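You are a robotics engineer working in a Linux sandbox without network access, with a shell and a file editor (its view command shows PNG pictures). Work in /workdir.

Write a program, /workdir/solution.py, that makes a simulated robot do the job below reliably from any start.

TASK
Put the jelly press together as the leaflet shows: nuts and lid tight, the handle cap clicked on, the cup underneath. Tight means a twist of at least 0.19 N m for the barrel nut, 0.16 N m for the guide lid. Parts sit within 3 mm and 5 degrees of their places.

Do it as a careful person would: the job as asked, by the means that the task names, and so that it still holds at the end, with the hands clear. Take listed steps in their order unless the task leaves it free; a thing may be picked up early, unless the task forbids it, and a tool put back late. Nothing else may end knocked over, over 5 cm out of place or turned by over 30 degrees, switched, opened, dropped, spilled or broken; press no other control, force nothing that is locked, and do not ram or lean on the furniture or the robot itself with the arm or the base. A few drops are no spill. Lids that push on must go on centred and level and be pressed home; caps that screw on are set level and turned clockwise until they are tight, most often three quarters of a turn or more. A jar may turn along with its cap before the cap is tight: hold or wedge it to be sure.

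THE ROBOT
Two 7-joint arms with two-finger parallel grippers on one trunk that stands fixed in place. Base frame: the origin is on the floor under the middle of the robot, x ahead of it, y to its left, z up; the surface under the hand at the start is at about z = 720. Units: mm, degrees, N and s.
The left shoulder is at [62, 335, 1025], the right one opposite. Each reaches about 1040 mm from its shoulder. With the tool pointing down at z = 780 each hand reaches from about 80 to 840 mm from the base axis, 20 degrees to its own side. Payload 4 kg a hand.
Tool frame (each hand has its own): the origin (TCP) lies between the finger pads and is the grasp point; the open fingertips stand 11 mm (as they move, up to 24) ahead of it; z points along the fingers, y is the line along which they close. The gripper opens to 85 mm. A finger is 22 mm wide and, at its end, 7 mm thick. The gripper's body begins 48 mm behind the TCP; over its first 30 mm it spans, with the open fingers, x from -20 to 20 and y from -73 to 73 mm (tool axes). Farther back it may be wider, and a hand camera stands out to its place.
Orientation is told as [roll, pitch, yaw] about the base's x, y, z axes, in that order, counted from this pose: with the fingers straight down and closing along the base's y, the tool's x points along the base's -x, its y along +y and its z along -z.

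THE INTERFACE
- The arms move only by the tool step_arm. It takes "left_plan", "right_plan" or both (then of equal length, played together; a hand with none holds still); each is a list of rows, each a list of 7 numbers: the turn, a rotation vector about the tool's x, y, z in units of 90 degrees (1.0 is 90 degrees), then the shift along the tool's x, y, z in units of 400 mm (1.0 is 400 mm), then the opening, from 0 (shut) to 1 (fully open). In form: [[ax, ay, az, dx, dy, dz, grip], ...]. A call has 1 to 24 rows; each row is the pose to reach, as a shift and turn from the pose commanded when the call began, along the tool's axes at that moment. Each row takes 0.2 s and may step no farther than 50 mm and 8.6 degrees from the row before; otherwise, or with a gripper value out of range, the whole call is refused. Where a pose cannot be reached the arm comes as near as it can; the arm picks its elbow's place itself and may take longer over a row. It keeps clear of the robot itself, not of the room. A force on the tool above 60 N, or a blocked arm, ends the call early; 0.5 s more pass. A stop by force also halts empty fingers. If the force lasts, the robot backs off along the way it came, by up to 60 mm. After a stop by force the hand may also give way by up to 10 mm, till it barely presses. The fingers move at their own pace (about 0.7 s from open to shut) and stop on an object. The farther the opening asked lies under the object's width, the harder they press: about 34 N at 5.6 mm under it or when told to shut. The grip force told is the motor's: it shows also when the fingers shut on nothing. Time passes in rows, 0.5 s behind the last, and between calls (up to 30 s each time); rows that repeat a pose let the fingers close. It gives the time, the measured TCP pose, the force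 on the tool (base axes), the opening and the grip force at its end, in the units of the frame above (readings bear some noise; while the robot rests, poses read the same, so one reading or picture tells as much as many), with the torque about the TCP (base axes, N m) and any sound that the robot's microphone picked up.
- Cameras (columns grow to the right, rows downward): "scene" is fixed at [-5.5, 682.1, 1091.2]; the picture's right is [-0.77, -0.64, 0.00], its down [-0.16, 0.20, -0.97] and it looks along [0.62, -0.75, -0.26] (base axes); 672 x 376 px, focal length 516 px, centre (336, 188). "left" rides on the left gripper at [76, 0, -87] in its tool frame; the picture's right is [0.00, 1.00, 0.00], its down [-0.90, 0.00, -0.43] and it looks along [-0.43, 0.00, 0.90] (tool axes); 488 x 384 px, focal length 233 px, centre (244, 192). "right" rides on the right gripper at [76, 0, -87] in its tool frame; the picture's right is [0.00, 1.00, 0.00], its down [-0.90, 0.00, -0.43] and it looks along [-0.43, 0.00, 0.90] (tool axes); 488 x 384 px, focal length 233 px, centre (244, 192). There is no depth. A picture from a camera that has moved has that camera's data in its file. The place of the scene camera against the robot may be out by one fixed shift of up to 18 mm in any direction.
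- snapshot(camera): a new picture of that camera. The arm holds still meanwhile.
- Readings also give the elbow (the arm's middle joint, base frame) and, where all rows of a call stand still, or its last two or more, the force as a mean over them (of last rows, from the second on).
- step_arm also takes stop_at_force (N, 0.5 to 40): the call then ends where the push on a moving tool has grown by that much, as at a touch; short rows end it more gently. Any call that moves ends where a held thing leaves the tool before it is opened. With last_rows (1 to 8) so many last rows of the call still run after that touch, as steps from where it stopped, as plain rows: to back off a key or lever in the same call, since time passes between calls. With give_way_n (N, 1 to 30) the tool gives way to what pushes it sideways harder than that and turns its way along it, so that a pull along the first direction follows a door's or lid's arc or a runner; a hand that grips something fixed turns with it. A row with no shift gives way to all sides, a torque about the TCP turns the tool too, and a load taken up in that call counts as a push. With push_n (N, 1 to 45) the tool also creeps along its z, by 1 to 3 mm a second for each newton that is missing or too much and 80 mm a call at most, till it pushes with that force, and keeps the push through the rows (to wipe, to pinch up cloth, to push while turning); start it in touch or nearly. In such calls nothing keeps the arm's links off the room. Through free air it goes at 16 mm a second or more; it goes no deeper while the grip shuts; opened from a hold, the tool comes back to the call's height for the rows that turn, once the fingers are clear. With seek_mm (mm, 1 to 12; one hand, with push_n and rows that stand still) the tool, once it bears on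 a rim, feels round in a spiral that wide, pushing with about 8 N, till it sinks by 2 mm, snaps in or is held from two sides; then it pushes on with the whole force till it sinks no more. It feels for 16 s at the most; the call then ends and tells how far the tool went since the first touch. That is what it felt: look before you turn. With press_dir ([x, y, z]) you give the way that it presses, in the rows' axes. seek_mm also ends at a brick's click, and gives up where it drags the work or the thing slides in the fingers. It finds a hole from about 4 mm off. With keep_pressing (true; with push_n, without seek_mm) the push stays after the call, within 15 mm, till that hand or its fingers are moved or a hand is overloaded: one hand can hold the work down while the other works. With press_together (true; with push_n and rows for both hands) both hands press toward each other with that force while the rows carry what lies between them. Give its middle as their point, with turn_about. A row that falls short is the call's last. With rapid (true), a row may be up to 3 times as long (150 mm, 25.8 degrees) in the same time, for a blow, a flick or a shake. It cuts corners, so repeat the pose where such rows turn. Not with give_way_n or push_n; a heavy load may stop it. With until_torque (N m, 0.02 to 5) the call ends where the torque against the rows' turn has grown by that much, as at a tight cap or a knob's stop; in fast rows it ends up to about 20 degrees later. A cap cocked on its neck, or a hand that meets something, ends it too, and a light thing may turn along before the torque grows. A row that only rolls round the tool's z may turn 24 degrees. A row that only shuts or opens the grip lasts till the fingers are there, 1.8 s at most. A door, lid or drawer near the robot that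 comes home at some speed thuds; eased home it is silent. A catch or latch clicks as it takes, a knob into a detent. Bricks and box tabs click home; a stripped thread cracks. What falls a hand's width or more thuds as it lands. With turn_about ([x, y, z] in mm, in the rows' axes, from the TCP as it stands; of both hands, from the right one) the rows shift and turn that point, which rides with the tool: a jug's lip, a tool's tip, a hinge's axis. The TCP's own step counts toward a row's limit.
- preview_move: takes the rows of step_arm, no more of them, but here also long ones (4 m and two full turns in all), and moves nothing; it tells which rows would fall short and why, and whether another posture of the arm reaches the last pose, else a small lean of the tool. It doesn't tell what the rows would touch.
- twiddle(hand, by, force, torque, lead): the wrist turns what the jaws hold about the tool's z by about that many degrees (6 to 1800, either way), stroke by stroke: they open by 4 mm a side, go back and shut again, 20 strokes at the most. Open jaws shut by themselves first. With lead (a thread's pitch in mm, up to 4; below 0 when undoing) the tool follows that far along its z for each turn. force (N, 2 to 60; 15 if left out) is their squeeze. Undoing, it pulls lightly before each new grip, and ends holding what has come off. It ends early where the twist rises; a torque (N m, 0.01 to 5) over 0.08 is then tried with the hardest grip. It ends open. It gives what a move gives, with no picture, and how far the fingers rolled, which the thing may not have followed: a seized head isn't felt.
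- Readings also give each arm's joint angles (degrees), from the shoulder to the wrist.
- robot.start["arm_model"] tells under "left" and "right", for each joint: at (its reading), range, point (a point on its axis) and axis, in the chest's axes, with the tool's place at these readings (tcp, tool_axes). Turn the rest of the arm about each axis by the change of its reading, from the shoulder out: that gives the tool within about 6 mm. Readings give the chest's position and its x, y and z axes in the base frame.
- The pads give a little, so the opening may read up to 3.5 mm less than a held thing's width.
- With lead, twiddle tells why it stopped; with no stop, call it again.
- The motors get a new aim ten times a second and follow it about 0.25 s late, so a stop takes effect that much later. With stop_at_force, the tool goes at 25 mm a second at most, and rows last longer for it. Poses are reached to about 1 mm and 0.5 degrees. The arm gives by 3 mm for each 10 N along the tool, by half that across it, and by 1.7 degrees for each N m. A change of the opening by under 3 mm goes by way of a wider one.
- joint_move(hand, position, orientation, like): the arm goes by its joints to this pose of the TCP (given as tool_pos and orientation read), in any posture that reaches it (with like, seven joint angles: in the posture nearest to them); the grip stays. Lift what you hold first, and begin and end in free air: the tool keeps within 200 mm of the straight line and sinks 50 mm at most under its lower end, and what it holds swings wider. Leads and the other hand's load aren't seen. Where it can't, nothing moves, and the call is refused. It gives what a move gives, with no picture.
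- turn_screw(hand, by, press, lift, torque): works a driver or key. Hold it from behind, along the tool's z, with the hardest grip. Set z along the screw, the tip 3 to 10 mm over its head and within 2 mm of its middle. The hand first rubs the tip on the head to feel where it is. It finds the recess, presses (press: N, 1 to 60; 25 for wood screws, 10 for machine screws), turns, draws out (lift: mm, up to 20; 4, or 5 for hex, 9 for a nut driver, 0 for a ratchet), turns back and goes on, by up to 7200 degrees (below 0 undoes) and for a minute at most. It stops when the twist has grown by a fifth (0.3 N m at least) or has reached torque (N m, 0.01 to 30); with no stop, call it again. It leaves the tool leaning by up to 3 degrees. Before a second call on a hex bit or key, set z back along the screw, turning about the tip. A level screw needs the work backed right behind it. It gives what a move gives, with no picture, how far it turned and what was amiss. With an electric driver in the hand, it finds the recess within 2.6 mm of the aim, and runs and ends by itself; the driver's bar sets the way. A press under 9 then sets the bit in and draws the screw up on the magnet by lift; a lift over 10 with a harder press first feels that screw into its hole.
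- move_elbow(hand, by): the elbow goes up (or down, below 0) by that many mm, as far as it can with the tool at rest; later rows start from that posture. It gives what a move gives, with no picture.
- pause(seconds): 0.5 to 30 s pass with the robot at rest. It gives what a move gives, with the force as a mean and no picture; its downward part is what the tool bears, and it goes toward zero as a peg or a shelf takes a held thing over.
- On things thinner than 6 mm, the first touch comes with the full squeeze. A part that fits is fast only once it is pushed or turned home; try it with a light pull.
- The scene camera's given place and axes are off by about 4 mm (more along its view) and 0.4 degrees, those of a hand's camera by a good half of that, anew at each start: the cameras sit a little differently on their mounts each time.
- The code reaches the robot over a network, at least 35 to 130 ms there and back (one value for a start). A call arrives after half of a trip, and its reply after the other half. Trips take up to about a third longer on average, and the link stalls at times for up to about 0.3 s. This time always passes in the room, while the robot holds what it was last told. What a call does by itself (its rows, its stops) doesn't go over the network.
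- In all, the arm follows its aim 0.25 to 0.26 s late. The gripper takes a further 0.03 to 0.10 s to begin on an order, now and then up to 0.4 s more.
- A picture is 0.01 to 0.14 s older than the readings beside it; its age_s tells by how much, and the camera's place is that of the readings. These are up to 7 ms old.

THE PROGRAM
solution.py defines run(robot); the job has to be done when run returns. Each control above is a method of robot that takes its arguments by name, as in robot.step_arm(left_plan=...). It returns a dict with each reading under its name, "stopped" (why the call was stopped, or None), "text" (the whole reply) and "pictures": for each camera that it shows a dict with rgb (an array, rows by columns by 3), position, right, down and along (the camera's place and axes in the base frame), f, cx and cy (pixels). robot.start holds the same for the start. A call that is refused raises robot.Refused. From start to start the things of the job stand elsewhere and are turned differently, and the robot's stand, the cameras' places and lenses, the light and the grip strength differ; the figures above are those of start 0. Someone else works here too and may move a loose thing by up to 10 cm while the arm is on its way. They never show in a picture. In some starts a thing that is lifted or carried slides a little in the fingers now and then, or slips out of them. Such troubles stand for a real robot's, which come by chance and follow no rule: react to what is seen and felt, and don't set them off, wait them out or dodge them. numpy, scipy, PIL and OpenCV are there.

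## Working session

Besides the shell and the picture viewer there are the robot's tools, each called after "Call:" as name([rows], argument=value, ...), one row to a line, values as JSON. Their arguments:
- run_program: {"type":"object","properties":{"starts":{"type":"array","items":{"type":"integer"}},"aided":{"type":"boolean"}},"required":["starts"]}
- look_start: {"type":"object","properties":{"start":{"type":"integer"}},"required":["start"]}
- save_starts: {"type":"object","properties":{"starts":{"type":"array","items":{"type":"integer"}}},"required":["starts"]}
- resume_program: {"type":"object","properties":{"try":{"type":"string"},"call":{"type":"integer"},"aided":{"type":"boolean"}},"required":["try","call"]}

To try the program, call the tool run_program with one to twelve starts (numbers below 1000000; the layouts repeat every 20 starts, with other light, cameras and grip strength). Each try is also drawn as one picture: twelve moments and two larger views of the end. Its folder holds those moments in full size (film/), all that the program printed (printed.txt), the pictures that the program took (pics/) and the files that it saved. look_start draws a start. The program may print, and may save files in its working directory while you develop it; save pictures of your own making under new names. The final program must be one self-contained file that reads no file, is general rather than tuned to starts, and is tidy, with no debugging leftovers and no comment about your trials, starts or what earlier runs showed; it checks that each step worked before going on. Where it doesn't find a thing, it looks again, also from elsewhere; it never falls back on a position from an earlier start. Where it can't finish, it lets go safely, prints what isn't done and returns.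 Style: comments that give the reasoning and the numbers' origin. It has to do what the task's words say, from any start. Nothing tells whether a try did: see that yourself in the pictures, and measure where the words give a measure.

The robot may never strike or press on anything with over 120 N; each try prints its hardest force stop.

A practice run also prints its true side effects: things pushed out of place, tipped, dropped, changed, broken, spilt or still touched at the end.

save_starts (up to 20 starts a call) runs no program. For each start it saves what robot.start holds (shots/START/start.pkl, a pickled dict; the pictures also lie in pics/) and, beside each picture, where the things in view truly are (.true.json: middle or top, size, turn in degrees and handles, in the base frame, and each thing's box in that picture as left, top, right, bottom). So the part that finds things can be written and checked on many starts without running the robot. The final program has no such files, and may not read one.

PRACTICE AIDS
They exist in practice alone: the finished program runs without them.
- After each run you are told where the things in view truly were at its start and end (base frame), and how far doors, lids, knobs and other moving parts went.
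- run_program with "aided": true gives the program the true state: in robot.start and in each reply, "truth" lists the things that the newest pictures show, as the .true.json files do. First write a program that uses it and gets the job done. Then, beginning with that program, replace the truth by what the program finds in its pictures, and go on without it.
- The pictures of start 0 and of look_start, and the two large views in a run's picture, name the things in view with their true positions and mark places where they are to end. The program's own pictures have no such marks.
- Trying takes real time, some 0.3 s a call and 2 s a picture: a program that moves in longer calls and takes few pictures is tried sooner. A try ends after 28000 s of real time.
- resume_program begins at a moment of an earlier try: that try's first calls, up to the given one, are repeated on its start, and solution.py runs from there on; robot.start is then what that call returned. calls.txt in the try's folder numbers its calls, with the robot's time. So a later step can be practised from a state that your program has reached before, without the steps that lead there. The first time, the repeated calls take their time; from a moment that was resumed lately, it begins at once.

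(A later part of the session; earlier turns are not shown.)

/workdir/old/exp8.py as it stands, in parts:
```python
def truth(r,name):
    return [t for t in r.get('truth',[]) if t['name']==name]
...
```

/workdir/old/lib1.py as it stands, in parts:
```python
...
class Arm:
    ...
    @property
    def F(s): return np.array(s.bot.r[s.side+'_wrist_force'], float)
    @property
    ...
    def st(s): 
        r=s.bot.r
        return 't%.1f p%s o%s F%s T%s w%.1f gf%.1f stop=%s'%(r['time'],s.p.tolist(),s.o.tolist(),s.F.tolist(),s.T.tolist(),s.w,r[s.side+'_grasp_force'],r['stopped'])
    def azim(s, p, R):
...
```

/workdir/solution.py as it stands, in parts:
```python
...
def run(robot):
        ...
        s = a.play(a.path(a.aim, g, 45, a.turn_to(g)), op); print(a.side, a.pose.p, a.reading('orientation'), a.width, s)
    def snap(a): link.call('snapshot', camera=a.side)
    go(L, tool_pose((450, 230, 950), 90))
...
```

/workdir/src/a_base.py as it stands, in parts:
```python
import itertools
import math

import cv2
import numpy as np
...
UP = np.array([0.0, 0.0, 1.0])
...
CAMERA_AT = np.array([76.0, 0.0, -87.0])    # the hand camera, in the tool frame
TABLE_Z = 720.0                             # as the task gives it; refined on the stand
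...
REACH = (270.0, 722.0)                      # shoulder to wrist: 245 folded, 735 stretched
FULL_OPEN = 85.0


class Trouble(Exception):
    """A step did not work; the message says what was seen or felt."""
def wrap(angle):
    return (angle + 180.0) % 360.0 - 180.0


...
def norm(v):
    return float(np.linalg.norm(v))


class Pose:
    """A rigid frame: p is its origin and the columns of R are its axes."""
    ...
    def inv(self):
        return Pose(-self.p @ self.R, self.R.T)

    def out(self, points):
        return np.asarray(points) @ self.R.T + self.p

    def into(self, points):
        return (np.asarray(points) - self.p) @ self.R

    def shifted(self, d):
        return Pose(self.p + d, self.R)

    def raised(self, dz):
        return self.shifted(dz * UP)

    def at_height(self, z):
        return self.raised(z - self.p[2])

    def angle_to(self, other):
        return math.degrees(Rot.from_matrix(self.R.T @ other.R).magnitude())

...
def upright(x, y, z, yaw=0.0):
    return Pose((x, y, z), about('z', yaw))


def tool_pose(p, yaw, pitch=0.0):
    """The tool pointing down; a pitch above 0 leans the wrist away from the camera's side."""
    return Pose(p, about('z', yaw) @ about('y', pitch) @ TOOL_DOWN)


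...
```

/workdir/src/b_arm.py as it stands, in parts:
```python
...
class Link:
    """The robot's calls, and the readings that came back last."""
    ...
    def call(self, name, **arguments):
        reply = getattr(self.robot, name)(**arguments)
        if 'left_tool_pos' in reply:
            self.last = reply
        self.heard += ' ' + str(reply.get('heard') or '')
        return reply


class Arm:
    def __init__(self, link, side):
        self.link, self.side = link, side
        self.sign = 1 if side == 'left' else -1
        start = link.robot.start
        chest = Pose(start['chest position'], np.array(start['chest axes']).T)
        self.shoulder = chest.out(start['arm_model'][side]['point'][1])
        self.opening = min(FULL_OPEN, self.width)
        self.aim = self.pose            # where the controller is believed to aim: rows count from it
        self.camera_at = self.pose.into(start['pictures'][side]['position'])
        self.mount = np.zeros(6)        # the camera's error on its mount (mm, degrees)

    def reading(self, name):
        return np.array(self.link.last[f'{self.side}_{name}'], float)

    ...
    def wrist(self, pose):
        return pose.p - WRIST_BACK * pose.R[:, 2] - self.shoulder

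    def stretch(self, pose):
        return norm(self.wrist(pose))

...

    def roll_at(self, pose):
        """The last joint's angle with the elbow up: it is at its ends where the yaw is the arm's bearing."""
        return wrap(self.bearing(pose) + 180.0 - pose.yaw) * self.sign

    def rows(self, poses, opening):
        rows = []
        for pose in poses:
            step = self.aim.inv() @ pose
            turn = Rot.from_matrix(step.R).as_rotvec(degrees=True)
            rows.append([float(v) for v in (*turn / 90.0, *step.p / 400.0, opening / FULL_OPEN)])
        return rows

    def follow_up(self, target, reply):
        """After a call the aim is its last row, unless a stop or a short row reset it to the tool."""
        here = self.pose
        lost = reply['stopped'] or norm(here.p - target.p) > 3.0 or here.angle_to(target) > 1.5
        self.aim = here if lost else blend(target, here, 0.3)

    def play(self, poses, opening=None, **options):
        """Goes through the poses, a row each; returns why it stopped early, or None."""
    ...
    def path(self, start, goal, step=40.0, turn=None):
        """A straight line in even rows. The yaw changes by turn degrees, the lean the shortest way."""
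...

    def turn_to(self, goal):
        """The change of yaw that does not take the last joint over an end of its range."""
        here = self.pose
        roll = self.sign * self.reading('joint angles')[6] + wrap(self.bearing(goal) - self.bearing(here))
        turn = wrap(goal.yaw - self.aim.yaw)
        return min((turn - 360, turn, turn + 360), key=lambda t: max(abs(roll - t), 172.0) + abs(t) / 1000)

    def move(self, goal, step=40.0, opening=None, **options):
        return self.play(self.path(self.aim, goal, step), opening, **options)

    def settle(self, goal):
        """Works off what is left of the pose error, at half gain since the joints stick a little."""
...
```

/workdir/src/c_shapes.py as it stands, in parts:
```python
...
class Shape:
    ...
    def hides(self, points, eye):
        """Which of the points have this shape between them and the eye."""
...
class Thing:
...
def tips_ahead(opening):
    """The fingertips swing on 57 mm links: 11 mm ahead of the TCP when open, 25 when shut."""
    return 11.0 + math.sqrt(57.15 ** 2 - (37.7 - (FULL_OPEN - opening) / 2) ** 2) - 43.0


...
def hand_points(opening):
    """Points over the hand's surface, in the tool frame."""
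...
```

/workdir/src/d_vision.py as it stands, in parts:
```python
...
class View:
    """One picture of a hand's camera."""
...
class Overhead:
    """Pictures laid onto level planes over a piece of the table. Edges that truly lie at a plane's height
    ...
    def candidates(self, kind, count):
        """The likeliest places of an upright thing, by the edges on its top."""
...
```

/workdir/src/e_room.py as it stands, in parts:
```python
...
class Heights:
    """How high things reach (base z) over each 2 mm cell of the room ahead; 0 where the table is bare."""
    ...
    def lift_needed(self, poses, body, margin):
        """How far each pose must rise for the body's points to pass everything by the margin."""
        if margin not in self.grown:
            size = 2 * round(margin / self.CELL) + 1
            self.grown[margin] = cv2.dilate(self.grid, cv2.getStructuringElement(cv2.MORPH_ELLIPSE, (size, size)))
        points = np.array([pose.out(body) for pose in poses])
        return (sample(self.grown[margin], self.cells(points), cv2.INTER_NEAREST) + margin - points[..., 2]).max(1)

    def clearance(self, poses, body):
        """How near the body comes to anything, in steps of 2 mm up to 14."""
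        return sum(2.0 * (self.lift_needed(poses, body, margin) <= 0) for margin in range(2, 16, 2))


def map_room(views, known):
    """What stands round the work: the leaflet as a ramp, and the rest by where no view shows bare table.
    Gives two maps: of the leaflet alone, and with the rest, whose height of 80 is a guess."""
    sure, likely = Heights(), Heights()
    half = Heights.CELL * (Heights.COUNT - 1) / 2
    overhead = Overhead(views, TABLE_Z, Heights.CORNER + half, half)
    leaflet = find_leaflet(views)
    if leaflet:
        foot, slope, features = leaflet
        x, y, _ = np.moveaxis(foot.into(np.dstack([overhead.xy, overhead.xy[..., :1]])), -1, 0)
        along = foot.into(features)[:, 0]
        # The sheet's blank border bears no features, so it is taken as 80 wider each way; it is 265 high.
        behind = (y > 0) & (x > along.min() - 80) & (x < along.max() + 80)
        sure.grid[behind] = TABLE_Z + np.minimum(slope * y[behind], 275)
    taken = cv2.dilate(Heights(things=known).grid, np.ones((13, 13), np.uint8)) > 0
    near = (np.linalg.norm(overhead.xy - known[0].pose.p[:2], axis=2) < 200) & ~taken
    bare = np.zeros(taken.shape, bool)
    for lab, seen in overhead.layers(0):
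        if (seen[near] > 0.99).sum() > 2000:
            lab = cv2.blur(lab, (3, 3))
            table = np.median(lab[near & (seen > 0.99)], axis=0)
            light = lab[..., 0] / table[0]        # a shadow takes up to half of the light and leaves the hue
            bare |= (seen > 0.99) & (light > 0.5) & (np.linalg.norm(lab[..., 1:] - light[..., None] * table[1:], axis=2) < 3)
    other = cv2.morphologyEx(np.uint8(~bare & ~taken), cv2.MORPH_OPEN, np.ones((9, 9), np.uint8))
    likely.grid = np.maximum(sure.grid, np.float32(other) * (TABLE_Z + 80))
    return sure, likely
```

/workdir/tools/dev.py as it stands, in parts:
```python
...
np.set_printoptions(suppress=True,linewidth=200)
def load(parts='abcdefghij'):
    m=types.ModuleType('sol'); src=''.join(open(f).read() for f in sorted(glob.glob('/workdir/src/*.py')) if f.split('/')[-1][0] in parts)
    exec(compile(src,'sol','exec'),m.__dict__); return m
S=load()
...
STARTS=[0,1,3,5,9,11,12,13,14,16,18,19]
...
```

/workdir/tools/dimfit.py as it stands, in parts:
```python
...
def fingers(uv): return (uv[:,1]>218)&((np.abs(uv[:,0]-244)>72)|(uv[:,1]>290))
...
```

View /workdir/view/a.png

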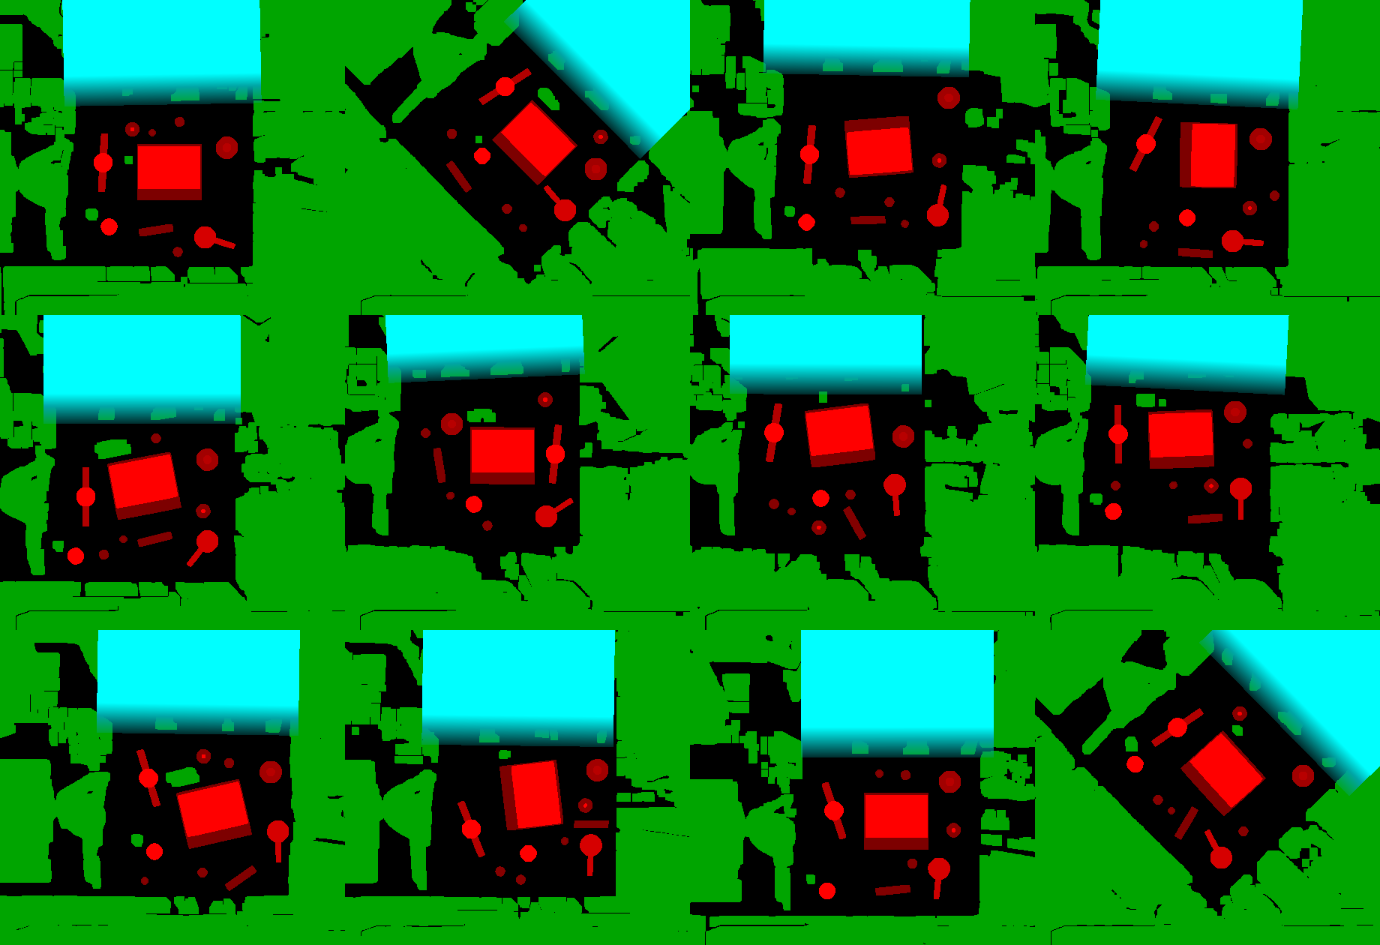

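```bash
cd /workdir && python3 - <<'E'
p='/workdir/src/e_room.py'; s=open(p).read()
s=s.replace('''    other = cv2.morphologyEx(np.uint8(~bare & ~taken), cv2.MORPH_OPEN, np.ones((9, 9), np.uint8))
    likely.grid = np.maximum(sure.grid, np.float32(other) * (TABLE_Z + 80))
''','''    other = cv2.morphologyEx(np.uint8(~bare & ~taken), cv2.MORPH_OPEN, np.ones((9, 9), np.uint8))
    _, patches, sizes, _ = cv2.connectedComponentsWithStats(other)
    other[sizes[patches, cv2.CC_STAT_AREA] < 700] = 0       # patches under 53 mm square are blind spots behind parts
    likely.grid = np.maximum(sure.grid, np.float32(other) * (TABLE_Z + 80))
''')
open(p,'w').write(s)

p='/workdir/src/b_arm.py'; s=open(p).read()
a=s.index('    def roll_at'); b=s.index('    def rows')
s=s[:a]+'''    def roll_at(self, pose):
        """How far the last joint is turned clockwise with the elbow up: its ends lie where the yaw is the arm's bearing."""
        return wrap(self.bearing(pose) + 180.0 - pose.yaw)

    @property
    def roll(self):
        return self.sign * self.reading('joint angles')[6]

    def reaches(self, pose):
        return REACH[0] < self.stretch(pose) < REACH[1] and abs(self.roll_at(pose)) < ROLL

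'''+s[b:]
a=s.index('    def turn_to'); b=s.index('    def move')
s=s[:a]+'''    def route(self, start, goal, body, heights, floor, low=False):
        """A way from above start to above goal on which the body passes everything by 18 mm and keeps floor
        mm off the table. It rises and sinks once; with low it keeps as near the table as that allows."""
        roll = self.roll_at(start)
        if start is self.aim:
            roll = self.roll + wrap(roll - self.roll)
        turn = wrap(self.bearing(goal) - self.bearing(start)) + roll - self.roll_at(goal)
        line = [start] + self.path(start, goal, 20.0, turn)
        straight = np.array([pose.p[2] for pose in line])
        under = np.array([pose.out(body)[:, 2].min() for pose in line])
        z = straight + np.maximum(heights.lift_needed(line, body, 18), TABLE_Z + floor - under)
        kept = [0, -1] if low else slice(None)
        z[kept] = np.maximum(z, straight)[kept]
        z = np.minimum(np.maximum.accumulate(z), np.maximum.accumulate(z[::-1])[::-1])
        rows_apart = np.abs(np.subtract.outer(np.arange(len(z)), np.arange(len(z))))
        z = (z - 25.0 * np.maximum(rows_apart - 1, 0)).max(1)       # a row early, as the arm cuts corners
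        return [pose.at_height(height) for pose, height in zip(line, z)]

    def previews(self, *legs):
        """Whether the robot itself finds the legs in reach, one after the other."""
        count = 24 // len(legs)
        poses = [leg[i] for leg in legs for i in np.unique(np.linspace(0, len(leg) - 1, count).round().astype(int))]
        try:
            reply = self.link.call('preview_move', **{self.side + '_plan': self.rows(poses, self.opening)})
        except self.link.robot.Refused as refusal:
            note('preview refused', refusal)  #D
            return False
        if 'fall short' in reply['text']: note('preview', reply['text'][:400])  #D
        return 'fall short' not in reply['text']

'''+s[b:]
s+='''
    def spin(self, degrees, pitch, **options):
        """Rolls the tool clockwise along a thread; rows that only roll may turn 24 degrees."""
        count = math.ceil(abs(degrees) / 23.5)
        poses = [self.aim @ upright(0, 0, pitch * turn / 360, turn) for turn in np.linspace(0, degrees, count + 1)[1:]]
        rows = [[0, 0, turn / 90, 0, 0, pitch * turn / 360 / 400, self.opening / FULL_OPEN]
                for turn in np.linspace(0, degrees, count + 1)[1:].tolist()]
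        reply = self.link.call('step_arm', **{self.side + '_plan': rows}, **options)
        self.follow_up(poses[-1], reply)
        return reply['stopped']

    def press(self, force, **options):
        """Creeps straight down until it pushes with the force."""
        reply = self.link.call('step_arm', **{self.side + '_plan': self.rows([self.aim] * 5, self.opening)},
                               push_n=force, press_dir=(-UP @ self.aim.R).tolist(), **options)
        self.aim = self.pose
        note('press', force, options, reply['stopped'], {k: v for k, v in reply.items() if not k.startswith(('left', 'right', 'chest', 'text', 'pictures', 'truth'))})  #D
        return reply['stopped']
'''
open(p,'w').write(s)

p='/workdir/src/a_base.py'; s=open(p).read()
s=s.replace('import itertools\nimport math\n','import itertools\nimport math\nfrom dataclasses import dataclass\n')
s=s.replace("FULL_OPEN = 85.0\n","ROLL = 162.0                                # the last joint turns 175 degrees each way\nFULL_OPEN = 85.0\n")
open(p,'w').write(s)
E
cat > src/f_parts.py <<'E'


# ---------------------------------------------------------------- how the parts are held, and where they go

@dataclass
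class Grip:
    width: float            # what the gripper reads on it
    tips: float             # height of the fingertips on the part
    hold: float             # height of the middle of the pads' contact
    y: float = 0.0          # where along the part's y it is held
    yaws: tuple = tuple(range(0, 360, 15))      # of the tool against the part
    pitches: tuple = (0, 10, -10, 20, -20, 30, -30)

    @property
    def opening(self):
        return self.width + 17.0

    def tool(self, yaw, pitch):
        """The tool's pose in the part's frame; a leaning fingertip's lower corner keeps 2.5 mm off the table."""
        lean, ahead = math.radians(pitch), tips_ahead(self.width)
        z = max(self.tips, 2.5 + 11 * abs(math.sin(lean))) + ahead * math.cos(lean)
        tool = tool_pose((0, self.y, z), yaw, pitch)
        return tool.shifted((self.hold - z) / math.cos(lean) * tool.R[:, 2] * [1, 1, 0])


GRIPS = {
    # Above the ears, and across them so that the camera sees one.
    'barrel': Grip(50.1, 36.5, 48, yaws=tuple(half + off for half in (0, 180) for off in range(-45, 46, 15))),
    'nut': Grip(24.1, 2.8, 10),
    # Only 9.5 mm of it stand out of the barrel, so it is held by its top and slides the last 7 mm.
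    'basket': Grip(42.6, 51.5, 59),
    'plunger': Grip(10.0, 75, 90),
    # By the top of the rim: any deeper, and the palm would meet the plunger's rod.
    'lid': Grip(57.4, 12.2, 18, pitches=(0, 10, -10, 20, -20)),
    'bar': Grip(17.8, 2.5, 7, yaws=(0, 180)),
    'cap': Grip(19.9, 2.6, 7),
    # By the end of the handle, with the wrist leaning out so that it passes the lid.
    'cup': Grip(14.2, 25, 33, y=-71, yaws=(90,), pitches=(-15, -11, -22, -30)),
}


@dataclass
class Step:
    """Heights are those of the part's underside above the table, as felt by lowering it."""
    kind: str
    seat: float             # where it ends
    entry: float            # where it first meets what guides it
    x: float = 0.0
    thread: float = 0.0     # the pitch
    rests: float = None     # where it rests on the start of its thread or on its catch

    def ways(self, stand):
        """The ways in, each as poses of the part from above the entry to where it is lowered."""
        if self.kind == 'cup':
            # From the front or a side, between the rails' top (21.5) and the barrel's underside (72 less its own 41.5).
            return [[stand @ upright(x, y, self.entry + 3), stand @ upright(0, -0.6, self.entry + 3)]
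                    for x, y in ((0, -82), (122, -2), (-122, -2))]
        return [[stand @ upright(self.x, 0, self.entry + 3, yaw)] for yaw in range(0, 360, REPEATS.get(self.kind, 20))]

    def place(self, stand):
        return stand @ upright(self.x, 0, self.seat)


# In the leaflet's order.
STEPS = [Step('barrel', 72, 98),
         Step('nut', 102, 119, -STUD_X, thread=1, rests=107.7),
         Step('nut', 102, 119, STUD_X, thread=1, rests=107.7),
         Step('basket', 74.5, 132),
         Step('plunger', 77.5, 141.5),
         Step('lid', 122, 206.5, thread=3, rests=127.8),
         Step('bar', 183, 206.5),
         Step('cap', 197.5, 206.5, rests=199),
         Step('cup', 14, 21.5)]
E
cat > src/g_job.py <<'E'


# ---------------------------------------------------------------- the job

@dataclass
class Plan:
    arm: Arm
    part: Thing
    in_hand: Pose           # the part's pose in the tool frame
    way: list

    def tool(self, pose):
        """The tool's pose that puts the part at this one."""
        return pose @ self.in_hand.inv()

    @property
    def held(self):
        return Thing(self.part.kind, self.arm.pose @ self.in_hand)

    def body(self):
        return np.vstack([hand_points(GRIPS[self.part.kind].width), self.in_hand.out(self.part.shape.points)])


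def check(stopped, doing):
    if stopped:
        raise Trouble(f'{doing}: {stopped}')


class Scene:
    """What is known to stand where, and the looking and the free moves that go with it."""

    def __init__(self, robot):
        self.link = Link(robot)
        self.arms = [Arm(self.link, 'left'), Arm(self.link, 'right')]
        self.stand, self.loose, self.built = None, [], []
        self.room = self.likely_room = Heights()

    def things(self, but=None):
        return [thing for thing in [self.stand, *self.loose, *self.built] if thing and thing is not but]

    def look(self, arm):
        reply = self.link.call('snapshot', camera=arm.side)
        keep(self, arm, reply)  #D
        return View(reply['pictures'][arm.side], arm)

    def way_to(self, arm, goal, opening):
        """Empty fingers pass over the tallest loose part wherever it stands, since somebody may move it."""
        floor = max([70.0] + [part.shape.high[2] for part in self.loose]) + 25
        return arm.route(arm.aim, goal, hand_points(opening), Heights(self.likely_room, self.things()), floor)

    def travel(self, arm, goal, opening=FULL_OPEN):
        """Takes an empty hand to the goal, or as far down toward it as there is room."""
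        way = self.way_to(arm, goal, opening)
        check(arm.move(way[0], 25) or arm.play(way[1:], opening), 'on the way')

    def park(self, arm):
        """Beside the shoulder and above the leaflet, out of the other arm's way."""
        goal = tool_pose((330, 420 * arm.sign, 1080), -90 * arm.sign)
        if norm(arm.pose.p - goal.p) > 30:
            self.travel(arm, goal)

    def use(self, arm):
        self.park(self.arms[arm is self.arms[0]])

    def overview(self, arm):
        """Two views from 360 mm above the table, which cover what the arm reaches on its side."""
        self.use(arm)
        views = []
        for x, y, yaw in ((340, 150, 10), (560, 175, 20)):
            self.travel(arm, tool_pose((x, 50 + arm.sign * y, 1080), arm.sign * yaw))
            views.append(self.look(arm))
        return views

    def look_round(self, arm, centre, sides=4):
        """Views of a spot from all sides, at changing heights and leans so that they also tell the camera's error."""
        self.use(arm)
        views, bearing = [], arm.bearing(tool_pose(centre, 0))
        for k, (height, pitch) in enumerate(((230, -12), (190, 10), (230, 10), (190, -12))[:sides]):
            yaw = bearing + arm.sign * (k + 0.5) * 360 / sides
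            goal = tool_pose(upright(*centre[:2], TABLE_Z, yaw).out((-30, 0, height)), yaw, pitch)
            goal = goal.at_height(self.way_to(arm, goal, FULL_OPEN)[-1].p[2])
            while arm.stretch(goal) > REACH[1] - 12 and norm(arm.wrist(goal)[:2]) > 100:
                goal = goal.shifted(-0.02 * arm.wrist(goal) * [1, 1, 0])
            self.travel(arm, goal)
            views.append(self.look(arm))
        return views

    def survey(self):
        for arm in self.arms:
            check(arm.move(arm.aim.at_height(max(1060, arm.aim.p[2]))), 'rising')
        left, right = self.arms
        views = self.overview(left) + self.overview(right)
        found = Overhead(views, TABLE_Z, (520, 50), 360).candidates('stand', 4)
        for stand in found:
            fit(stand, views, reaches=(8, 6, 4, 3, 2))
        self.stand = max(found, key=lambda stand: match(stand, views))
        note('stand', [round(match(s, views), 2) for s in found], self.stand.pose.p, self.stand.pose.yaw)  #D
        views += self.look_round(right, self.stand.pose.p) + self.look_round(left, self.stand.pose.p)
        fit(self.stand, views, reaches=(6, 4, 3, 2, 1.5), calibrate=self.arms)
        note('stand', round(match(self.stand, views), 2), off_truth(self.stand), [a.mount.round(2) for a in self.arms])  #D
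        if match(self.stand, views) < 0.4:
            raise Trouble('the stand was not found')
        self.find([step.kind for step in STEPS], views, self.stand.pose.p, 380)
        self.room, self.likely_room = map_room(views, self.things())

    def find(self, kinds, views, centre, half):
        """Adds those of the kinds that the views show to the loose parts, the best matches first."""
        known = self.things()
        overhead = Overhead(views, TABLE_Z, centre, half, behind=[self.stand])
        found = [thing for kind in sorted(set(kinds)) for thing in overhead.candidates(kind, 5)]
        for thing in found:
            fit(thing, views, [self.stand], reaches=(4, 2.5, 1.5))
        wanted = list(kinds)
        for score, thing in sorted(((match(thing, views, known), thing) for thing in found), key=lambda pair: -pair[0]):
            points = thing.pose.out(thing.shape.points)
            free = all(other.gap(points).min() > -2 and thing.gap(other.middle) > 0 for other in self.things())
            if score > 0.33 and thing.kind in wanted and free:
                wanted.remove(thing.kind)
                self.loose.append(thing)
                note('found', thing.kind, round(score, 2), thing.pose.p.round(), off_truth(thing))  #D

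    def still_there(self, part, view, limit):
        """Fits a loose part anew in a view; if it is not there, it is struck off the known things."""
        seen = Thing(part.kind, part.pose)
        fit(seen, [view], self.things(part), reaches=(5, 3, 2, 1.5))
        score = match(seen, [view], self.things(part))
        note('  sees', part.kind, round(score, 2), (seen.pose.p - part.pose.p).round(1), off_truth(seen))  #D
        if score < 0.25 or norm(seen.pose.p - part.pose.p) > limit:
            self.loose.remove(part)
            self.last_seen = part.pose.p
            raise Trouble(f'the {part.kind} is no longer where it was')
        part.pose = seen.pose

    def search(self, missing):
        """Looks round where a part was last seen, then over the whole table."""
        spot = getattr(self, 'last_seen', self.stand.pose.p)
        arm = min(self.arms, key=lambda arm: arm.stretch(tool_pose(spot, 0)))
        views = self.look_round(arm, spot, 3)
        self.find(missing(), views, spot, 170)
        for arm in self.arms:
            if missing():
                views += self.overview(arm) + self.look_round(arm, self.stand.pose.p)
                self.find(missing(), views, self.stand.pose.p, 380)


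class Job(Scene):
    def missing(self):
        kinds = [step.kind for step in STEPS]
        for thing in self.loose + self.built:
            kinds.remove(thing.kind)
        return kinds

    def options(self, part, ways):
        """All ways of taking the part and setting it down that the arms reach, the best first."""
        grip = GRIPS[part.kind]
        grips = list(itertools.product(grip.yaws, grip.pitches))
        grasps = [part.pose @ grip.tool(*each) for each in grips]
        hand = hand_points(grip.opening)
        sure, likely = (Heights(room, self.things(part)).clearance(grasps, hand) for room in (self.room, self.likely_room))
        top = part.pose.out(part.shape.points[part.shape.points[:, 2] > grip.tips][::4])
        options = []
        for (yaw, pitch), grasp, room, likely_room in zip(grips, grasps, sure, likely):
            if room < 2:
                continue
            # Room round the hand counts most, then sight of the part, an upright tool and a short turn.
            hidden = self.stand.shape.hides(self.stand.pose.into(top), self.stand.pose.into(grasp.out(CAMERA_AT))).mean()
            cost = 40 / room + (14 - likely_room) / 7 + 5 * hidden + abs(pitch - grip.pitches[0]) / 8
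            if part.kind == 'barrel':
                cost += abs(wrap(2 * yaw)) / 60
            in_hand = grasp.inv() @ part.pose
            for arm in self.arms:
                if arm.reaches(grasp):
                    for way in ways:
                        plan = Plan(arm, part, in_hand, way)
                        tools = [grasp] + [plan.tool(pose) for pose in way]
                        if all(map(arm.reaches, tools)):
                            rolls = [arm.roll] + [arm.roll_at(tool) for tool in tools]
                            strain = max(0, max(map(arm.stretch, tools)) - 660) / 30 + max(0, np.abs(rolls[1:]).max() - 135) / 15
                            effort = np.abs(np.diff(rolls)).sum() / 300 + norm(arm.pose.p - tools[-1].p) / 600
                            options.append((cost + strain + effort + norm(way[-1].p - way[0].p) / 40, plan))
        return [plan for _, plan in sorted(options, key=lambda option: option[0])]

    def carrying_way(self, plan, start, goal):
        return plan.arm.route(start, plan.tool(goal), plan.body(), Heights(self.likely_room, self.things(plan.part)), 20, low=True)

    def plan(self, part, ways):
        previews = 0
        for plan in self.options(part, ways)[:300]:
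            arm, grasp = plan.arm, plan.tool(part.pose)
            legs = [self.way_to(arm, grasp, GRIPS[part.kind].opening), [grasp] + self.carrying_way(plan, grasp, plan.way[0]),
                    [plan.tool(pose) for pose in plan.way]]
            if max(arm.stretch(pose) for leg in legs for pose in leg) < REACH[1] and previews < 12:
                self.use(arm)
                previews += 1
                if arm.previews(*legs):
                    return plan
        raise Trouble(f'no arm can bring the {part.kind} to its place')

    def pick(self, plan):
        arm, part, grip = plan.arm, plan.part, GRIPS[plan.part.kind]
        self.travel(arm, plan.tool(part.pose), grip.opening)
        self.still_there(part, self.look(arm), 8)
        grasp = plan.tool(part.pose)
        check(arm.move(grasp.at_height(arm.aim.p[2])) or arm.move(grasp, 10, stop_at_force=5), f'reaching for the {part.kind}')
        arm.settle(grasp)
        self.still_there(part, self.look(arm), 4)
        plan.in_hand = Pose(arm.pose.into(part.pose.p) * [1, 0, 1], plan.in_hand.R)     # the pads centre it
        arm.grip(0)
        note('  grip', arm.width, arm.reading('grasp_force'), plan.in_hand.p.round(1))  #D
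        self.loose.remove(part)
        self.last_seen = part.pose.p
        if abs(arm.width - grip.width) > 2.5:
            raise Trouble(f'the fingers read {arm.width:.0f} mm on the {part.kind}')

    def carry(self, plan, goal):
        arm, way = plan.arm, self.carrying_way(plan, plan.arm.aim, goal)
        check(arm.move(way[0], 20) or arm.play(way[1:]), f'carrying the {plan.part.kind}')
        if abs(arm.width - GRIPS[plan.part.kind].width) > 3:
            raise Trouble(f'the {plan.part.kind} has left the fingers')

    def check_hold(self, plan):
        """A part can slide only between the pads; a picture tells how it lies there now."""
        arm, kind = plan.arm, plan.part.kind
        view, held = self.look(arm), plan.held
        across = arm.pose.R[:, 1]
        axes = np.array([np.cross(across, held.pose.R[:, 2]), across, held.pose.R[:, 2]]).T
        turn = 3 if kind == 'barrel' else 0
        if turn:
            fit(held, [view], freedom=(0, 0, 0, 0, 0, turn), axes=axes)
        before = match(held, [view])
        slid = Thing(kind, held.pose)
        fit(slid, [view], freedom=(4, 0, 4, 0, 6, turn), axes=axes, reaches=(8, 6, 4, 3, 2, 1.5))
        stand = Thing('stand', self.stand.pose); fit(stand, [view], [held] + self.built)  #D
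        note('  hold', round(before, 2), round(match(slid, [view]), 2), 'shift', ((slid.pose.p - held.pose.p) @ axes).round(1), 'turn', (Rot.from_matrix(slid.pose.R @ held.pose.R.T).as_rotvec(degrees=True) @ axes).round(1), 'true', off_truth(held), 'stand', round(match(stand, [view], [held] + self.built), 2), off_truth(stand))  #D
        if match(slid, [view]) > before + 0.12:
            held = slid
        plan.in_hand = arm.pose.inv() @ held.pose

    def insert(self, plan, step):
        arm, kind = plan.arm, step.kind
        self.check_hold(plan)
        entry = plan.tool(plan.way[0])
        check(arm.move(entry.at_height(arm.aim.p[2])), f'bringing the {kind} over its place')
        for pose in plan.way:
            check(arm.move(plan.tool(pose), 4, stop_at_force=4), f'bringing the {kind} to its place')
            arm.settle(plan.tool(pose))
        depth = TABLE_Z + (step.rests or step.seat)
        if kind == 'basket':
            tips = plan.in_hand.into(hand_points(GRIPS[kind].width))[:, 2].min()
            depth = max(depth, TABLE_Z + step.entry + 3 - tips)
        for attempt in range(2):
            stopped = arm.move(plan.tool(plan.way[-1].at_height(depth - 2)), 2, stop_at_force=4)
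            short = plan.held.pose.p[2] - depth
            note('  lowered', kind, 'short', round(short, 1), 'xy', (plan.held.pose.p - plan.way[-1].p)[:2].round(1), arm.reading('wrist_force'), (stopped or '')[:70])  #D
            if short < 3:
                return
            if not attempt:
                arm.press(6, seek_mm=4)
                plan.way[-1] = plan.way[-1].shifted((plan.held.pose.p - plan.way[-1].p) * [1, 1, 0])
        raise Trouble(f'the {kind} stays {short:.0f} mm above its seat')

    def screw(self, arm, step):
        """Runs the part down its thread in strokes of the wrist and tightens it to 0.3 N m."""
        grip = GRIPS[step.kind]
        opening = grip.width + 10
        # The nut's knurl stays between the pads all the way down; over the lid the palm keeps 2 mm off the rod.
        lowest = TABLE_Z + (step.seat + 29.5 if step.kind == 'nut' else 160.6)
        centre = step.place(self.stand.pose).p[:2]

        def over(rise):
            return tool_pose((*centre, lowest + rise), arm.aim.yaw)

        arm.grip(opening)
        if arm.aim.angle_to(over(0)) > 1.5:
            check(arm.move(arm.aim.raised(25)) or arm.move(over(30)), 'righting the hand')
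        turns = 0
        while turns < (step.rests - step.seat) / step.thread + 4:
            if arm.roll > -60:
                check(arm.spin(-min(300, arm.roll + 160), 0), 'turning back')
            stroke = min(300, 175 - arm.roll)
            start = over(step.thread * stroke / 360)
            check(arm.move(start, 4, stop_at_force=5), f'taking the {step.kind} again')
            arm.settle(start)
            arm.grip(0)
            if abs(arm.width - grip.width) > 3:
                raise Trouble(f'the fingers read {arm.width:.0f} mm on the {step.kind}')
            roll, yaw = arm.roll, arm.pose.yaw
            stopped = arm.spin(stroke, step.thread, until_torque=0.08)
            turns += (stroke - (stroke - yaw + arm.pose.yaw + 20) % 360 + 20) / 360
            note('  stroke', round(stroke), round(roll), round(arm.roll), round(turns, 2), arm.width, arm.reading('wrist_force'), (stopped or '')[:70], self.link.last.get(arm.side + " joints allow a turn about the tool's z of"))  #D
            if stopped:
                reply = self.link.call('twiddle', hand=arm.side, by=60, lead=step.thread, torque=0.3)
                arm.aim, arm.opening = arm.pose, arm.width
                note('  twiddle', reply['stopped'], reply.get('fingers rolled'), reply.get('heard'))  #D
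                if 'torque asked' in (reply['stopped'] or ''):
                    return
            arm.grip(opening)
        raise Trouble(f'the {step.kind} turns without getting tight')

    def click(self, arm):
        """The cap snaps home at less than the 17 N at which it would slide in the fingers."""
        arm.press(14)
        if 'snap' not in self.link.heard and 'click' not in self.link.heard:
            raise Trouble('the cap did not click')

    def leave(self, plan, step):
        arm = plan.arm
        if not step.thread:
            arm.grip(GRIPS[step.kind].width + 12)
        check(arm.move(arm.aim.raised(24), 8), 'letting go')
        if step.kind == 'cup':
            check(arm.move(arm.aim.shifted(plan.way[0].p - plan.way[-1].p), 20), 'letting go')

    def check_place(self, arm, step):
        placed = Thing(step.kind, step.place(self.stand.pose))
        self.built.append(placed)
        self.travel(arm, arm.aim.raised(30), GRIPS[step.kind].opening)
        view = self.look(arm)
        seen = Thing(step.kind, placed.pose)
        fit(seen, [view], self.things(placed), freedom=(0.3, 0.3, 5, 0, 0, 5))
        note('  placed', step.kind, round(match(placed, [view], self.things()), 2), round(match(seen, [view], self.things(placed)), 2), (seen.pose.p - placed.pose.p).round(1), round(wrap(seen.pose.yaw - placed.pose.yaw), 1), 'true', off_truth(placed))  #D

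    def do(self, step):
        if not any(part.kind == step.kind for part in self.loose):
            self.search(self.missing)
        parts = [part for part in self.loose if part.kind == step.kind]
        if not parts:
            raise Trouble(f'the {step.kind} cannot be found')
        part = min(parts, key=lambda part: norm(part.pose.p - step.place(self.stand.pose).p))
        plan = self.plan(part, step.ways(self.stand.pose))
        note(step.kind, plan.arm.side, 'at', part.pose.p.round(), 'yaw', round(plan.tool(part.pose).yaw), 'to', round(plan.tool(plan.way[0]).yaw), 'pitch', round(math.degrees(math.asin(plan.tool(part.pose).R[2, 0]))))  #D
        self.pick(plan)
        self.carry(plan, plan.way[0])
        self.link.heard = ''
        self.insert(plan, step)
        if step.thread:
            self.screw(plan.arm, step)
        if step.kind == 'cap':
            self.click(plan.arm)
        self.leave(plan, step)
        self.check_place(plan.arm, step)

    def let_go(self):
        for arm in self.arms:
            if arm.opening < 1:
                arm.grip(min(FULL_OPEN, arm.width + 12))

    def work(self):
        self.survey()
        for step in STEPS:
            for attempt in range(3):
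                try:
                    self.do(step)
                    break
                except Trouble as trouble:
                    print(trouble)
                    note('TROUBLE', trouble, [(a.side, a.pose.p, a.width) for a in self.arms])  #D
                    self.let_go()
            else:
                return


def run(robot):
    job = Job(robot)
    begin(job)  #D
    try:
        job.work()
    finally:
        finish(job)  #D
    for arm in job.arms:
        job.park(arm)
E
cat > src/z_debug.py <<'E'


# dev only
import pickle, traceback
DEV = {'truth': {}, 'views': [], 'log': None}
KIND = {'press stand': 'stand', 'catch cup': 'cup', 'press barrel': 'barrel', 'pierced basket': 'basket', 'plunger': 'plunger', 'handle bar': 'bar', 'barrel nut': 'nut', 'guide lid': 'lid', 'handle cap': 'cap'}
def begin(job):
    DEV['job'] = job; DEV['log'] = open('log.txt', 'w', buffering=1); np.set_printoptions(suppress=True, linewidth=250)
def note(*a):
    if DEV['log']: print('%5.0f' % DEV['job'].link.last['time'], *a, file=DEV['log'])
def keep(job, arm, reply):
    T = reply.get('truth') or []
    for k in set(t['name'] for t in T):
        new = [t for t in T if t['name'] == k]
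        old = [t for t in DEV['truth'].get(k, []) if all(norm(np.subtract(t['centre'], n['centre'])) > 8 for n in new)]
        DEV['truth'][k] = new + (old[:3] if k == 'barrel nut' else [])
    DEV['views'].append(dict(side=arm.side, p=arm.pose.p, R=arm.pose.R, width=arm.width, camera_at=arm.camera_at, mount=arm.mount.copy(), truth=T, time=job.link.last['time'],
                             things=[(t.kind, t.pose.p, t.pose.R) for t in job.things()]))
    note('   pic', len(DEV['views']) - 1)
def off_truth(thing):
    T = [t for k, v in DEV['truth'].items() if KIND.get(k) == thing.kind for t in v]
    if not T: return ''
    own = {'stand': (0, 10, 59.5), 'cup': (0, -26.7, 21), 'barrel': (0, 0, 30), 'nut': (0, 0, 8), 'basket': (0, 0, 33.5), 'plunger': (0, 0, 64.5), 'lid': (0, 0, 16), 'bar': (0, 0, 7), 'cap': (0, 0, 8)}[thing.kind]
    c = thing.pose.out(own); t = min(T, key=lambda t: norm(c - t['centre']))
    r = REPEATS.get(thing.kind)
    return 'err%s' % (c - t['centre']).round(1) + (' yaw%.1f' % ((thing.pose.yaw - t['yaw'] + r / 2) % r - r / 2) if r else '') + (' tilt%s' % t['tilt'] if t['tilt'] else '')
def finish(job):
    note('END', len(job.built), traceback.format_exc() if sys.exc_info()[0] else '')
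    pickle.dump(DEV['views'], open('views.pkl', 'wb'))
import sys
E
cat > build.py <<'E'
import glob, sys, re
final = 'final' in sys.argv
extra = [a for a in sys.argv[1:] if a.endswith('.py')]
files = sorted(f for f in glob.glob('/workdir/src/*.py') if f.split('/')[-1][0] in 'abcdefghij')
if not final: files += ['/workdir/src/z_debug.py'] + extra
src = ''.join(open(f).read() for f in files)
if final: src = ''.join(l for l in src.splitlines(True) if not l.rstrip().endswith('#D'))
compile(src, 'solution.py', 'exec')
open('/workdir/solution.py', 'w').write(src); print(len(src.splitlines()), 'lines')
E
python3 build.py; sed -i "s/def load(parts='abcdefghij')/def load(parts='abcdefghijz')/; s/m=types.ModuleType('sol');/m=types.ModuleType('sol'); sys.modules['sol']=m;/" tools/dev.py
python3 - <<'E'
import json
print(json.load(open('/workdir/shots/0/pics/000_scene.true.json'))['things'][:30:3])
E
```

```text
1167 lines
[{'name': 'press stand', 'centre': [500.0, 68.0, 779.0], 'size': [170.0, 150.0, 119.0], 'yaw': -90.0, 'tilt': 0, 'foot_top_z': [720.0, 839.0], 'box': [274, 209, 406, 311]}, {'name': 'pierced basket', 'centre': [354.0, 228.0, 753.0], 'size': [43.0, 42.0, 67.0], 'yaw': -80.0, 'tilt': 0, 'foot_top_z': [720.0, 787.0], 'box': [334, 301, 368, 366]}, {'name': 'barrel nut', 'centre': [634.0, 40.0, 728.0], 'size': [25.0, 24.0, 16.0], 'yaw': -12.0, 'tilt': 0, 'foot_top_z': [720.0, 736.0], 'box': [289, 249, 300, 261]}, {'name': 'handle cap', 'centre': [605.0, 113.0, 728.0], 'size': [20.0, 20.0, 16.0], 'yaw': 19.0, 'tilt': 0, 'foot_top_z': [720.0, 735.0], 'box': [273, 266, 284, 278]}, {'name': 'label feeder', 'centre': [651.0, 376.0, 757.0], 'size': [120.0, 118.0, 75.0], 'yaw': -90.0, 'tilt': 0, 'foot_top_z': [720.0, 795.0], 'box': [56, 257, 177, 356]}, {'name': 'brown carton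 back top flap', 'centre': [572.0, 576.0, 731.0], 'handles': [[600.0, 576.0, 731.0]], 'moves': 'turns', 'axis': [0.0, 1.0, 0.0], 'pivot': [537.0, 576.0, 731.0], 'now': 0.0, 'shut_open': [90.0, 0.0], 'box': [32, 363, 76, 376]}]
```

```bash
cd /workdir && cat > tools/plan_all.py <<'E'
import sys; sys.path.insert(0,'/workdir/tools')
from dev import *
class FakeRobot:
    class Refused(Exception): pass
    def __init__(s,st): s.start=st
    def preview_move(s,**k): return {'text':'ok'}
def setpose(job,arm,P):
    arm.aim=P; job.link.last=dict(job.link.last); L=job.link.last
    L[arm.side+'_tool_pos']=P.p; L[arm.side+'_orientation']=S.Rot.from_matrix(P.R@S.TOOL_DOWN).as_euler('xyz',degrees=True)
    L[arm.side+'_joint angles']=[0]*6+[arm.sign*arm.roll_at(P)]
def scene(s):
    st=pickle.load(open(f'/workdir/shots/{s}/start.pkl','rb')); T={}
    for c in ['scene','left','right']:
        for t in json.load(open(f'/workdir/shots/{s}/pics/000_{c}.true.json'))['things']: T[(t['name'],tuple(t['centre']))]=t
    T=list(T.values())
    if s in STARTS: T+=pickle.load(open(f'/workdir/runs/011_start{s}/truth.pkl','rb'))
    th=things(T); job=S.Job(FakeRobot(st)); job.stand=[t for t in th if t.kind=='stand'][0]; job.loose=[t for t in th if t.kind!='stand']
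    for a in job.arms: setpose(job,a,S.tool_pose((330,420*a.sign,1080),-90*a.sign))
    job.use=lambda arm:None
    lf=[t for t in T if t['name']=='leaflet' and abs(t['centre'][1])<300]
    if lf:
        foot=S.upright(*lf[0]['centre'][:2],720,lf[0]['yaw']); foot=S.Pose(foot.out((0,-99,0)),foot.R)
        xy=np.dstack(np.meshgrid(np.arange(601)*2.,np.arange(601)*2.-600,)+(np.zeros((601,601)),)); x,y,_=np.moveaxis(foot.into(xy),-1,0)
        m=(y>0)&(abs(x)<260); job.room.grid[m]=720+np.minimum(1.73*y[m],275)
    return job,bool(lf)
if __name__=='__main__':
  for s in map(int,sys.argv[1:] or range(20)):
    job,lf=scene(s); out=[]; t0=time.time()
    for step in S.STEPS:
        parts=[p for p in job.loose if p.kind==step.kind]
        part=min(parts,key=lambda p:S.norm(p.pose.p-step.place(job.stand.pose).p))
        try:
            pl=job.plan(part,step.ways(job.stand.pose)); g=pl.tool(part.pose)
            cl=S.Heights(job.room,job.things(part)).clearance([g],S.hand_points(S.GRIPS[part.kind].opening))[0]
            out.append(f"{step.kind[:4]}:{pl.arm.side[0].upper()}{np.degrees(np.arcsin(g.R[2,0])):+.0f}"+(f"/c{cl:.0f}" if cl<14 else '')+('/side' if step.kind=='cup' and S.norm(pl.way[0].p-pl.way[1].p)>100 else ''))
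            for a in job.arms: setpose(job,a,pl.tool(pl.way[-1]).raised(40) if a is pl.arm else S.tool_pose((330,420*a.sign,1080),-90*a.sign))
        except S.Trouble as e: out.append(step.kind.upper()+':NONE')
        job.loose.remove(part); job.built.append(S.Thing(step.kind,step.place(job.stand.pose)))
    print(s,'' if lf else '(no leaflet)',' '.join(out),f'{time.time()-t0:.0f}s',flush=True)
E
(python3 tools/plan_all.py 0 1 2 3 4 5 6 7 8 9 > /tmp/p1 2>&1 & python3 tools/plan_all.py 10 11 12 13 14 15 16 17 18 19 > /tmp/p2 2>&1; wait); cat /tmp/p1 /tmp/p2
```

```text
0  barr:L+0 nut:L+10 nut:L+0 bask:L+0 plun:L+0 lid:L+0 bar:L+0 cap:L+0/c6 cup:L-15 3s
1  barr:L-10 nut:L+0 nut:L+0 bask:L+0 plun:R+0 lid:R+0 bar:L+0 cap:L+0 CUP:NONE 4s
2  barr:L+0 nut:L+0 nut:L-10 bask:L+0 plun:L+0 lid:L+0 bar:L+0 cap:L+10/c10 cup:L-15 3s
3  barr:L+0 nut:L+0 nut:L+0 bask:L+0 plun:L+0 lid:R+0 bar:R+0 cap:R+0 CUP:NONE 3s
4  barr:L+0/c12 nut:L+0/c12 nut:L+0 bask:R+0 plun:R+0 lid:R+0 bar:R+0 cap:R+0 cup:R-15 3s
5  barr:L+0 nut:L+0 nut:L+0 bask:L+0 plun:L+0 lid:L+0 bar:L+0 cap:L-10 cup:L-15 4s
6 (no leaflet) barr:L+0 nut:L+0 nut:L+0 bask:L+0 plun:L+0 lid:R-10 bar:R+0 cap:R+0 cup:R-11 4s
7  barr:L+0 nut:L+0 nut:L+0 bask:L+0 plun:L+0 lid:R+0 bar:L+0 cap:L+0 cup:L-11/c4 4s
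8  barr:L+0 nut:L+0 nut:L+0 bask:L+0 plun:L+0 lid:L+0 bar:L+10 cap:L+0 cup:R-11 3s
9  barr:L+0 nut:L+0 nut:L+10/c12 bask:L+0 plun:L+0 lid:L+0 bar:L+0 cap:L+0 cup:R-15 3s
10 (no leaflet) barr:L+0 nut:R-10/c10 nut:R+0 bask:R+0 plun:R+0 lid:R+0 bar:R+0 cap:R+0 cup:R-15 4s
11  barr:R+20/c12 nut:L+0 nut:L+0 bask:L+0 plun:L+20 lid:L+0 bar:L+0 cap:L+0 cup:R-15 3s
12  barr:L+0 nut:L+0/c12 nut:L+0 bask:L+0 plun:L+0 lid:L+0 bar:L+0 cap:L+0 cup:L-15 3s
13  barr:L+0 nut:L+0 nut:L+0 bask:L+0 plun:L+0 lid:R+20/c12 bar:L+0 cap:L+0 cup:L-15 3s
14  barr:L+0 nut:L+0 nut:R-10 bask:R+0 plun:R+0 lid:R+0 bar:R+0 cap:R+0 cup:L-15 3s
15  barr:L+0 nut:L+0 nut:L+10 bask:L+0 plun:L+0 lid:L+0 bar:L+0 cap:L-10 cup:L-15 3s
16  barr:L+0 nut:L+0 nut:L+0 bask:L+0 plun:L+0 lid:R+0 BAR:NONE cap:R+10/c10 cup:L-15 3s
17  barr:L+0 nut:L+0 nut:L+0 bask:L+0 plun:L+0 lid:R+0 bar:R+0 cap:R+0 cup:R-15 3s
18  barr:R+0 nut:L+0/c8 nut:L+10 bask:L+0 plun:L+0 lid:R+0 bar:R+0 cap:R+10 cup:L-15 3s
19  barr:L+0 nut:L+0 nut:L+0 bask:L+0 plun:L+20 lid:R+0 bar:R+20/c8 cap:R+0 cup:R-15 3s
```

```bash
cd /workdir && cat > /tmp/t.py <<'E'
import sys; sys.path.insert(0,'/workdir/tools')
from plan_all import *
for s in (16,3,7):
    job,_=scene(s); print([(t.kind,t.pose.p[:2].round().tolist(),round(t.pose.yaw)) for t in job.things()])
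job,_=scene(3)
for pitch in (-8,-11):
  for a in job.arms:
    T=job.stand.pose@S.upright(0,0,24.5)@S.GRIPS['cup'].tool(90,pitch); print(pitch,a.side,a.stretch(T),a.roll_at(T))
E
python3 /tmp/t.py; cat > /tmp/x_prev.py <<'E'
def run(robot):
    job = Job(robot); begin(job)
    L = job.arms[0]; job.park(job.arms[1])
    job.travel(L, tool_pose((600, 150, 950), 180))
    for z in (790, 950):
      for d in range(700, 745, 4):
        g = tool_pose((600, 30, z), 180)
        while L.stretch(g) < d: g = g.shifted((.5, 0, 0))
        r = robot.preview_move(left_plan=L.rows([g], 85)); note(z, d, r['text'][:330].replace('\n', ' '))
    for d in (715, 722, 728, 732):
        g = tool_pose((600, 30, 950), 180)
        while L.stretch(g) < d: g = g.shifted((.5, 0, 0))
        s = L.move(g, 15); note(d, s, (L.pose.p-g.p).round(1), round(L.pose.angle_to(g), 1), L.reading('joint angles'))
    job.travel(L, tool_pose((500, 150, 950), 90))
    for yaw in range(90, -300, -30):
        g = tool_pose((500, 150, 950), yaw)
        w = L.path(L.aim, g, 40, yaw-90)
        note(yaw, round(L.roll_at(g)), L.previews(w))
E
python3 build.py /tmp/x_prev.py
```

```text
[('stand', [517.0, 32.0], -173), ('cup', [385.0, -137.0], -92), ('barrel', [428.0, 182.0], -159), ('basket', [363.0, 30.0], 135), ('plunger', [491.0, -122.0], 96), ('bar', [441.0, -138.0], 89), ('nut', [293.0, 50.0], -156), ('nut', [315.0, 105.0], -23), ('lid', [585.0, -154.0], 26), ('cap', [396.0, -67.0], 156)]
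[('stand', [578.0, 16.0], 94), ('cup', [385.0, -141.0], 78), ('barrel', [547.0, 200.0], -5), ('basket', [366.0, 208.0], -120), ('plunger', [531.0, -146.0], -110), ('bar', [372.0, 44.0], -88), ('nut', [420.0, -13.0], -126), ('nut', [445.0, 119.0], -100), ('lid', [698.0, -171.0], -80), ('cap', [362.0, -54.0], -137)]
[('stand', [490.0, 18.0], -90), ('cup', [308.0, -140.0], 126), ('barrel', [534.0, 182.0], 154), ('basket', [334.0, 170.0], -30), ('plunger', [494.0, -154.0], 76), ('bar', [351.0, -7.0], 25), ('nut', [360.0, 79.0], -25), ('nut', [419.0, 185.0], 60), ('lid', [576.0, -155.0], 85), ('cap', [420.0, -172.0], -33)]
-8 left 711.2396345946811 -30.135216093758913
-8 right 733.6961182046023 25.45927549387352
-11 left 725.4803061081578 -29.46381945233651
-11 right 748.5742475225277 24.902310497813914
1185 lines
```

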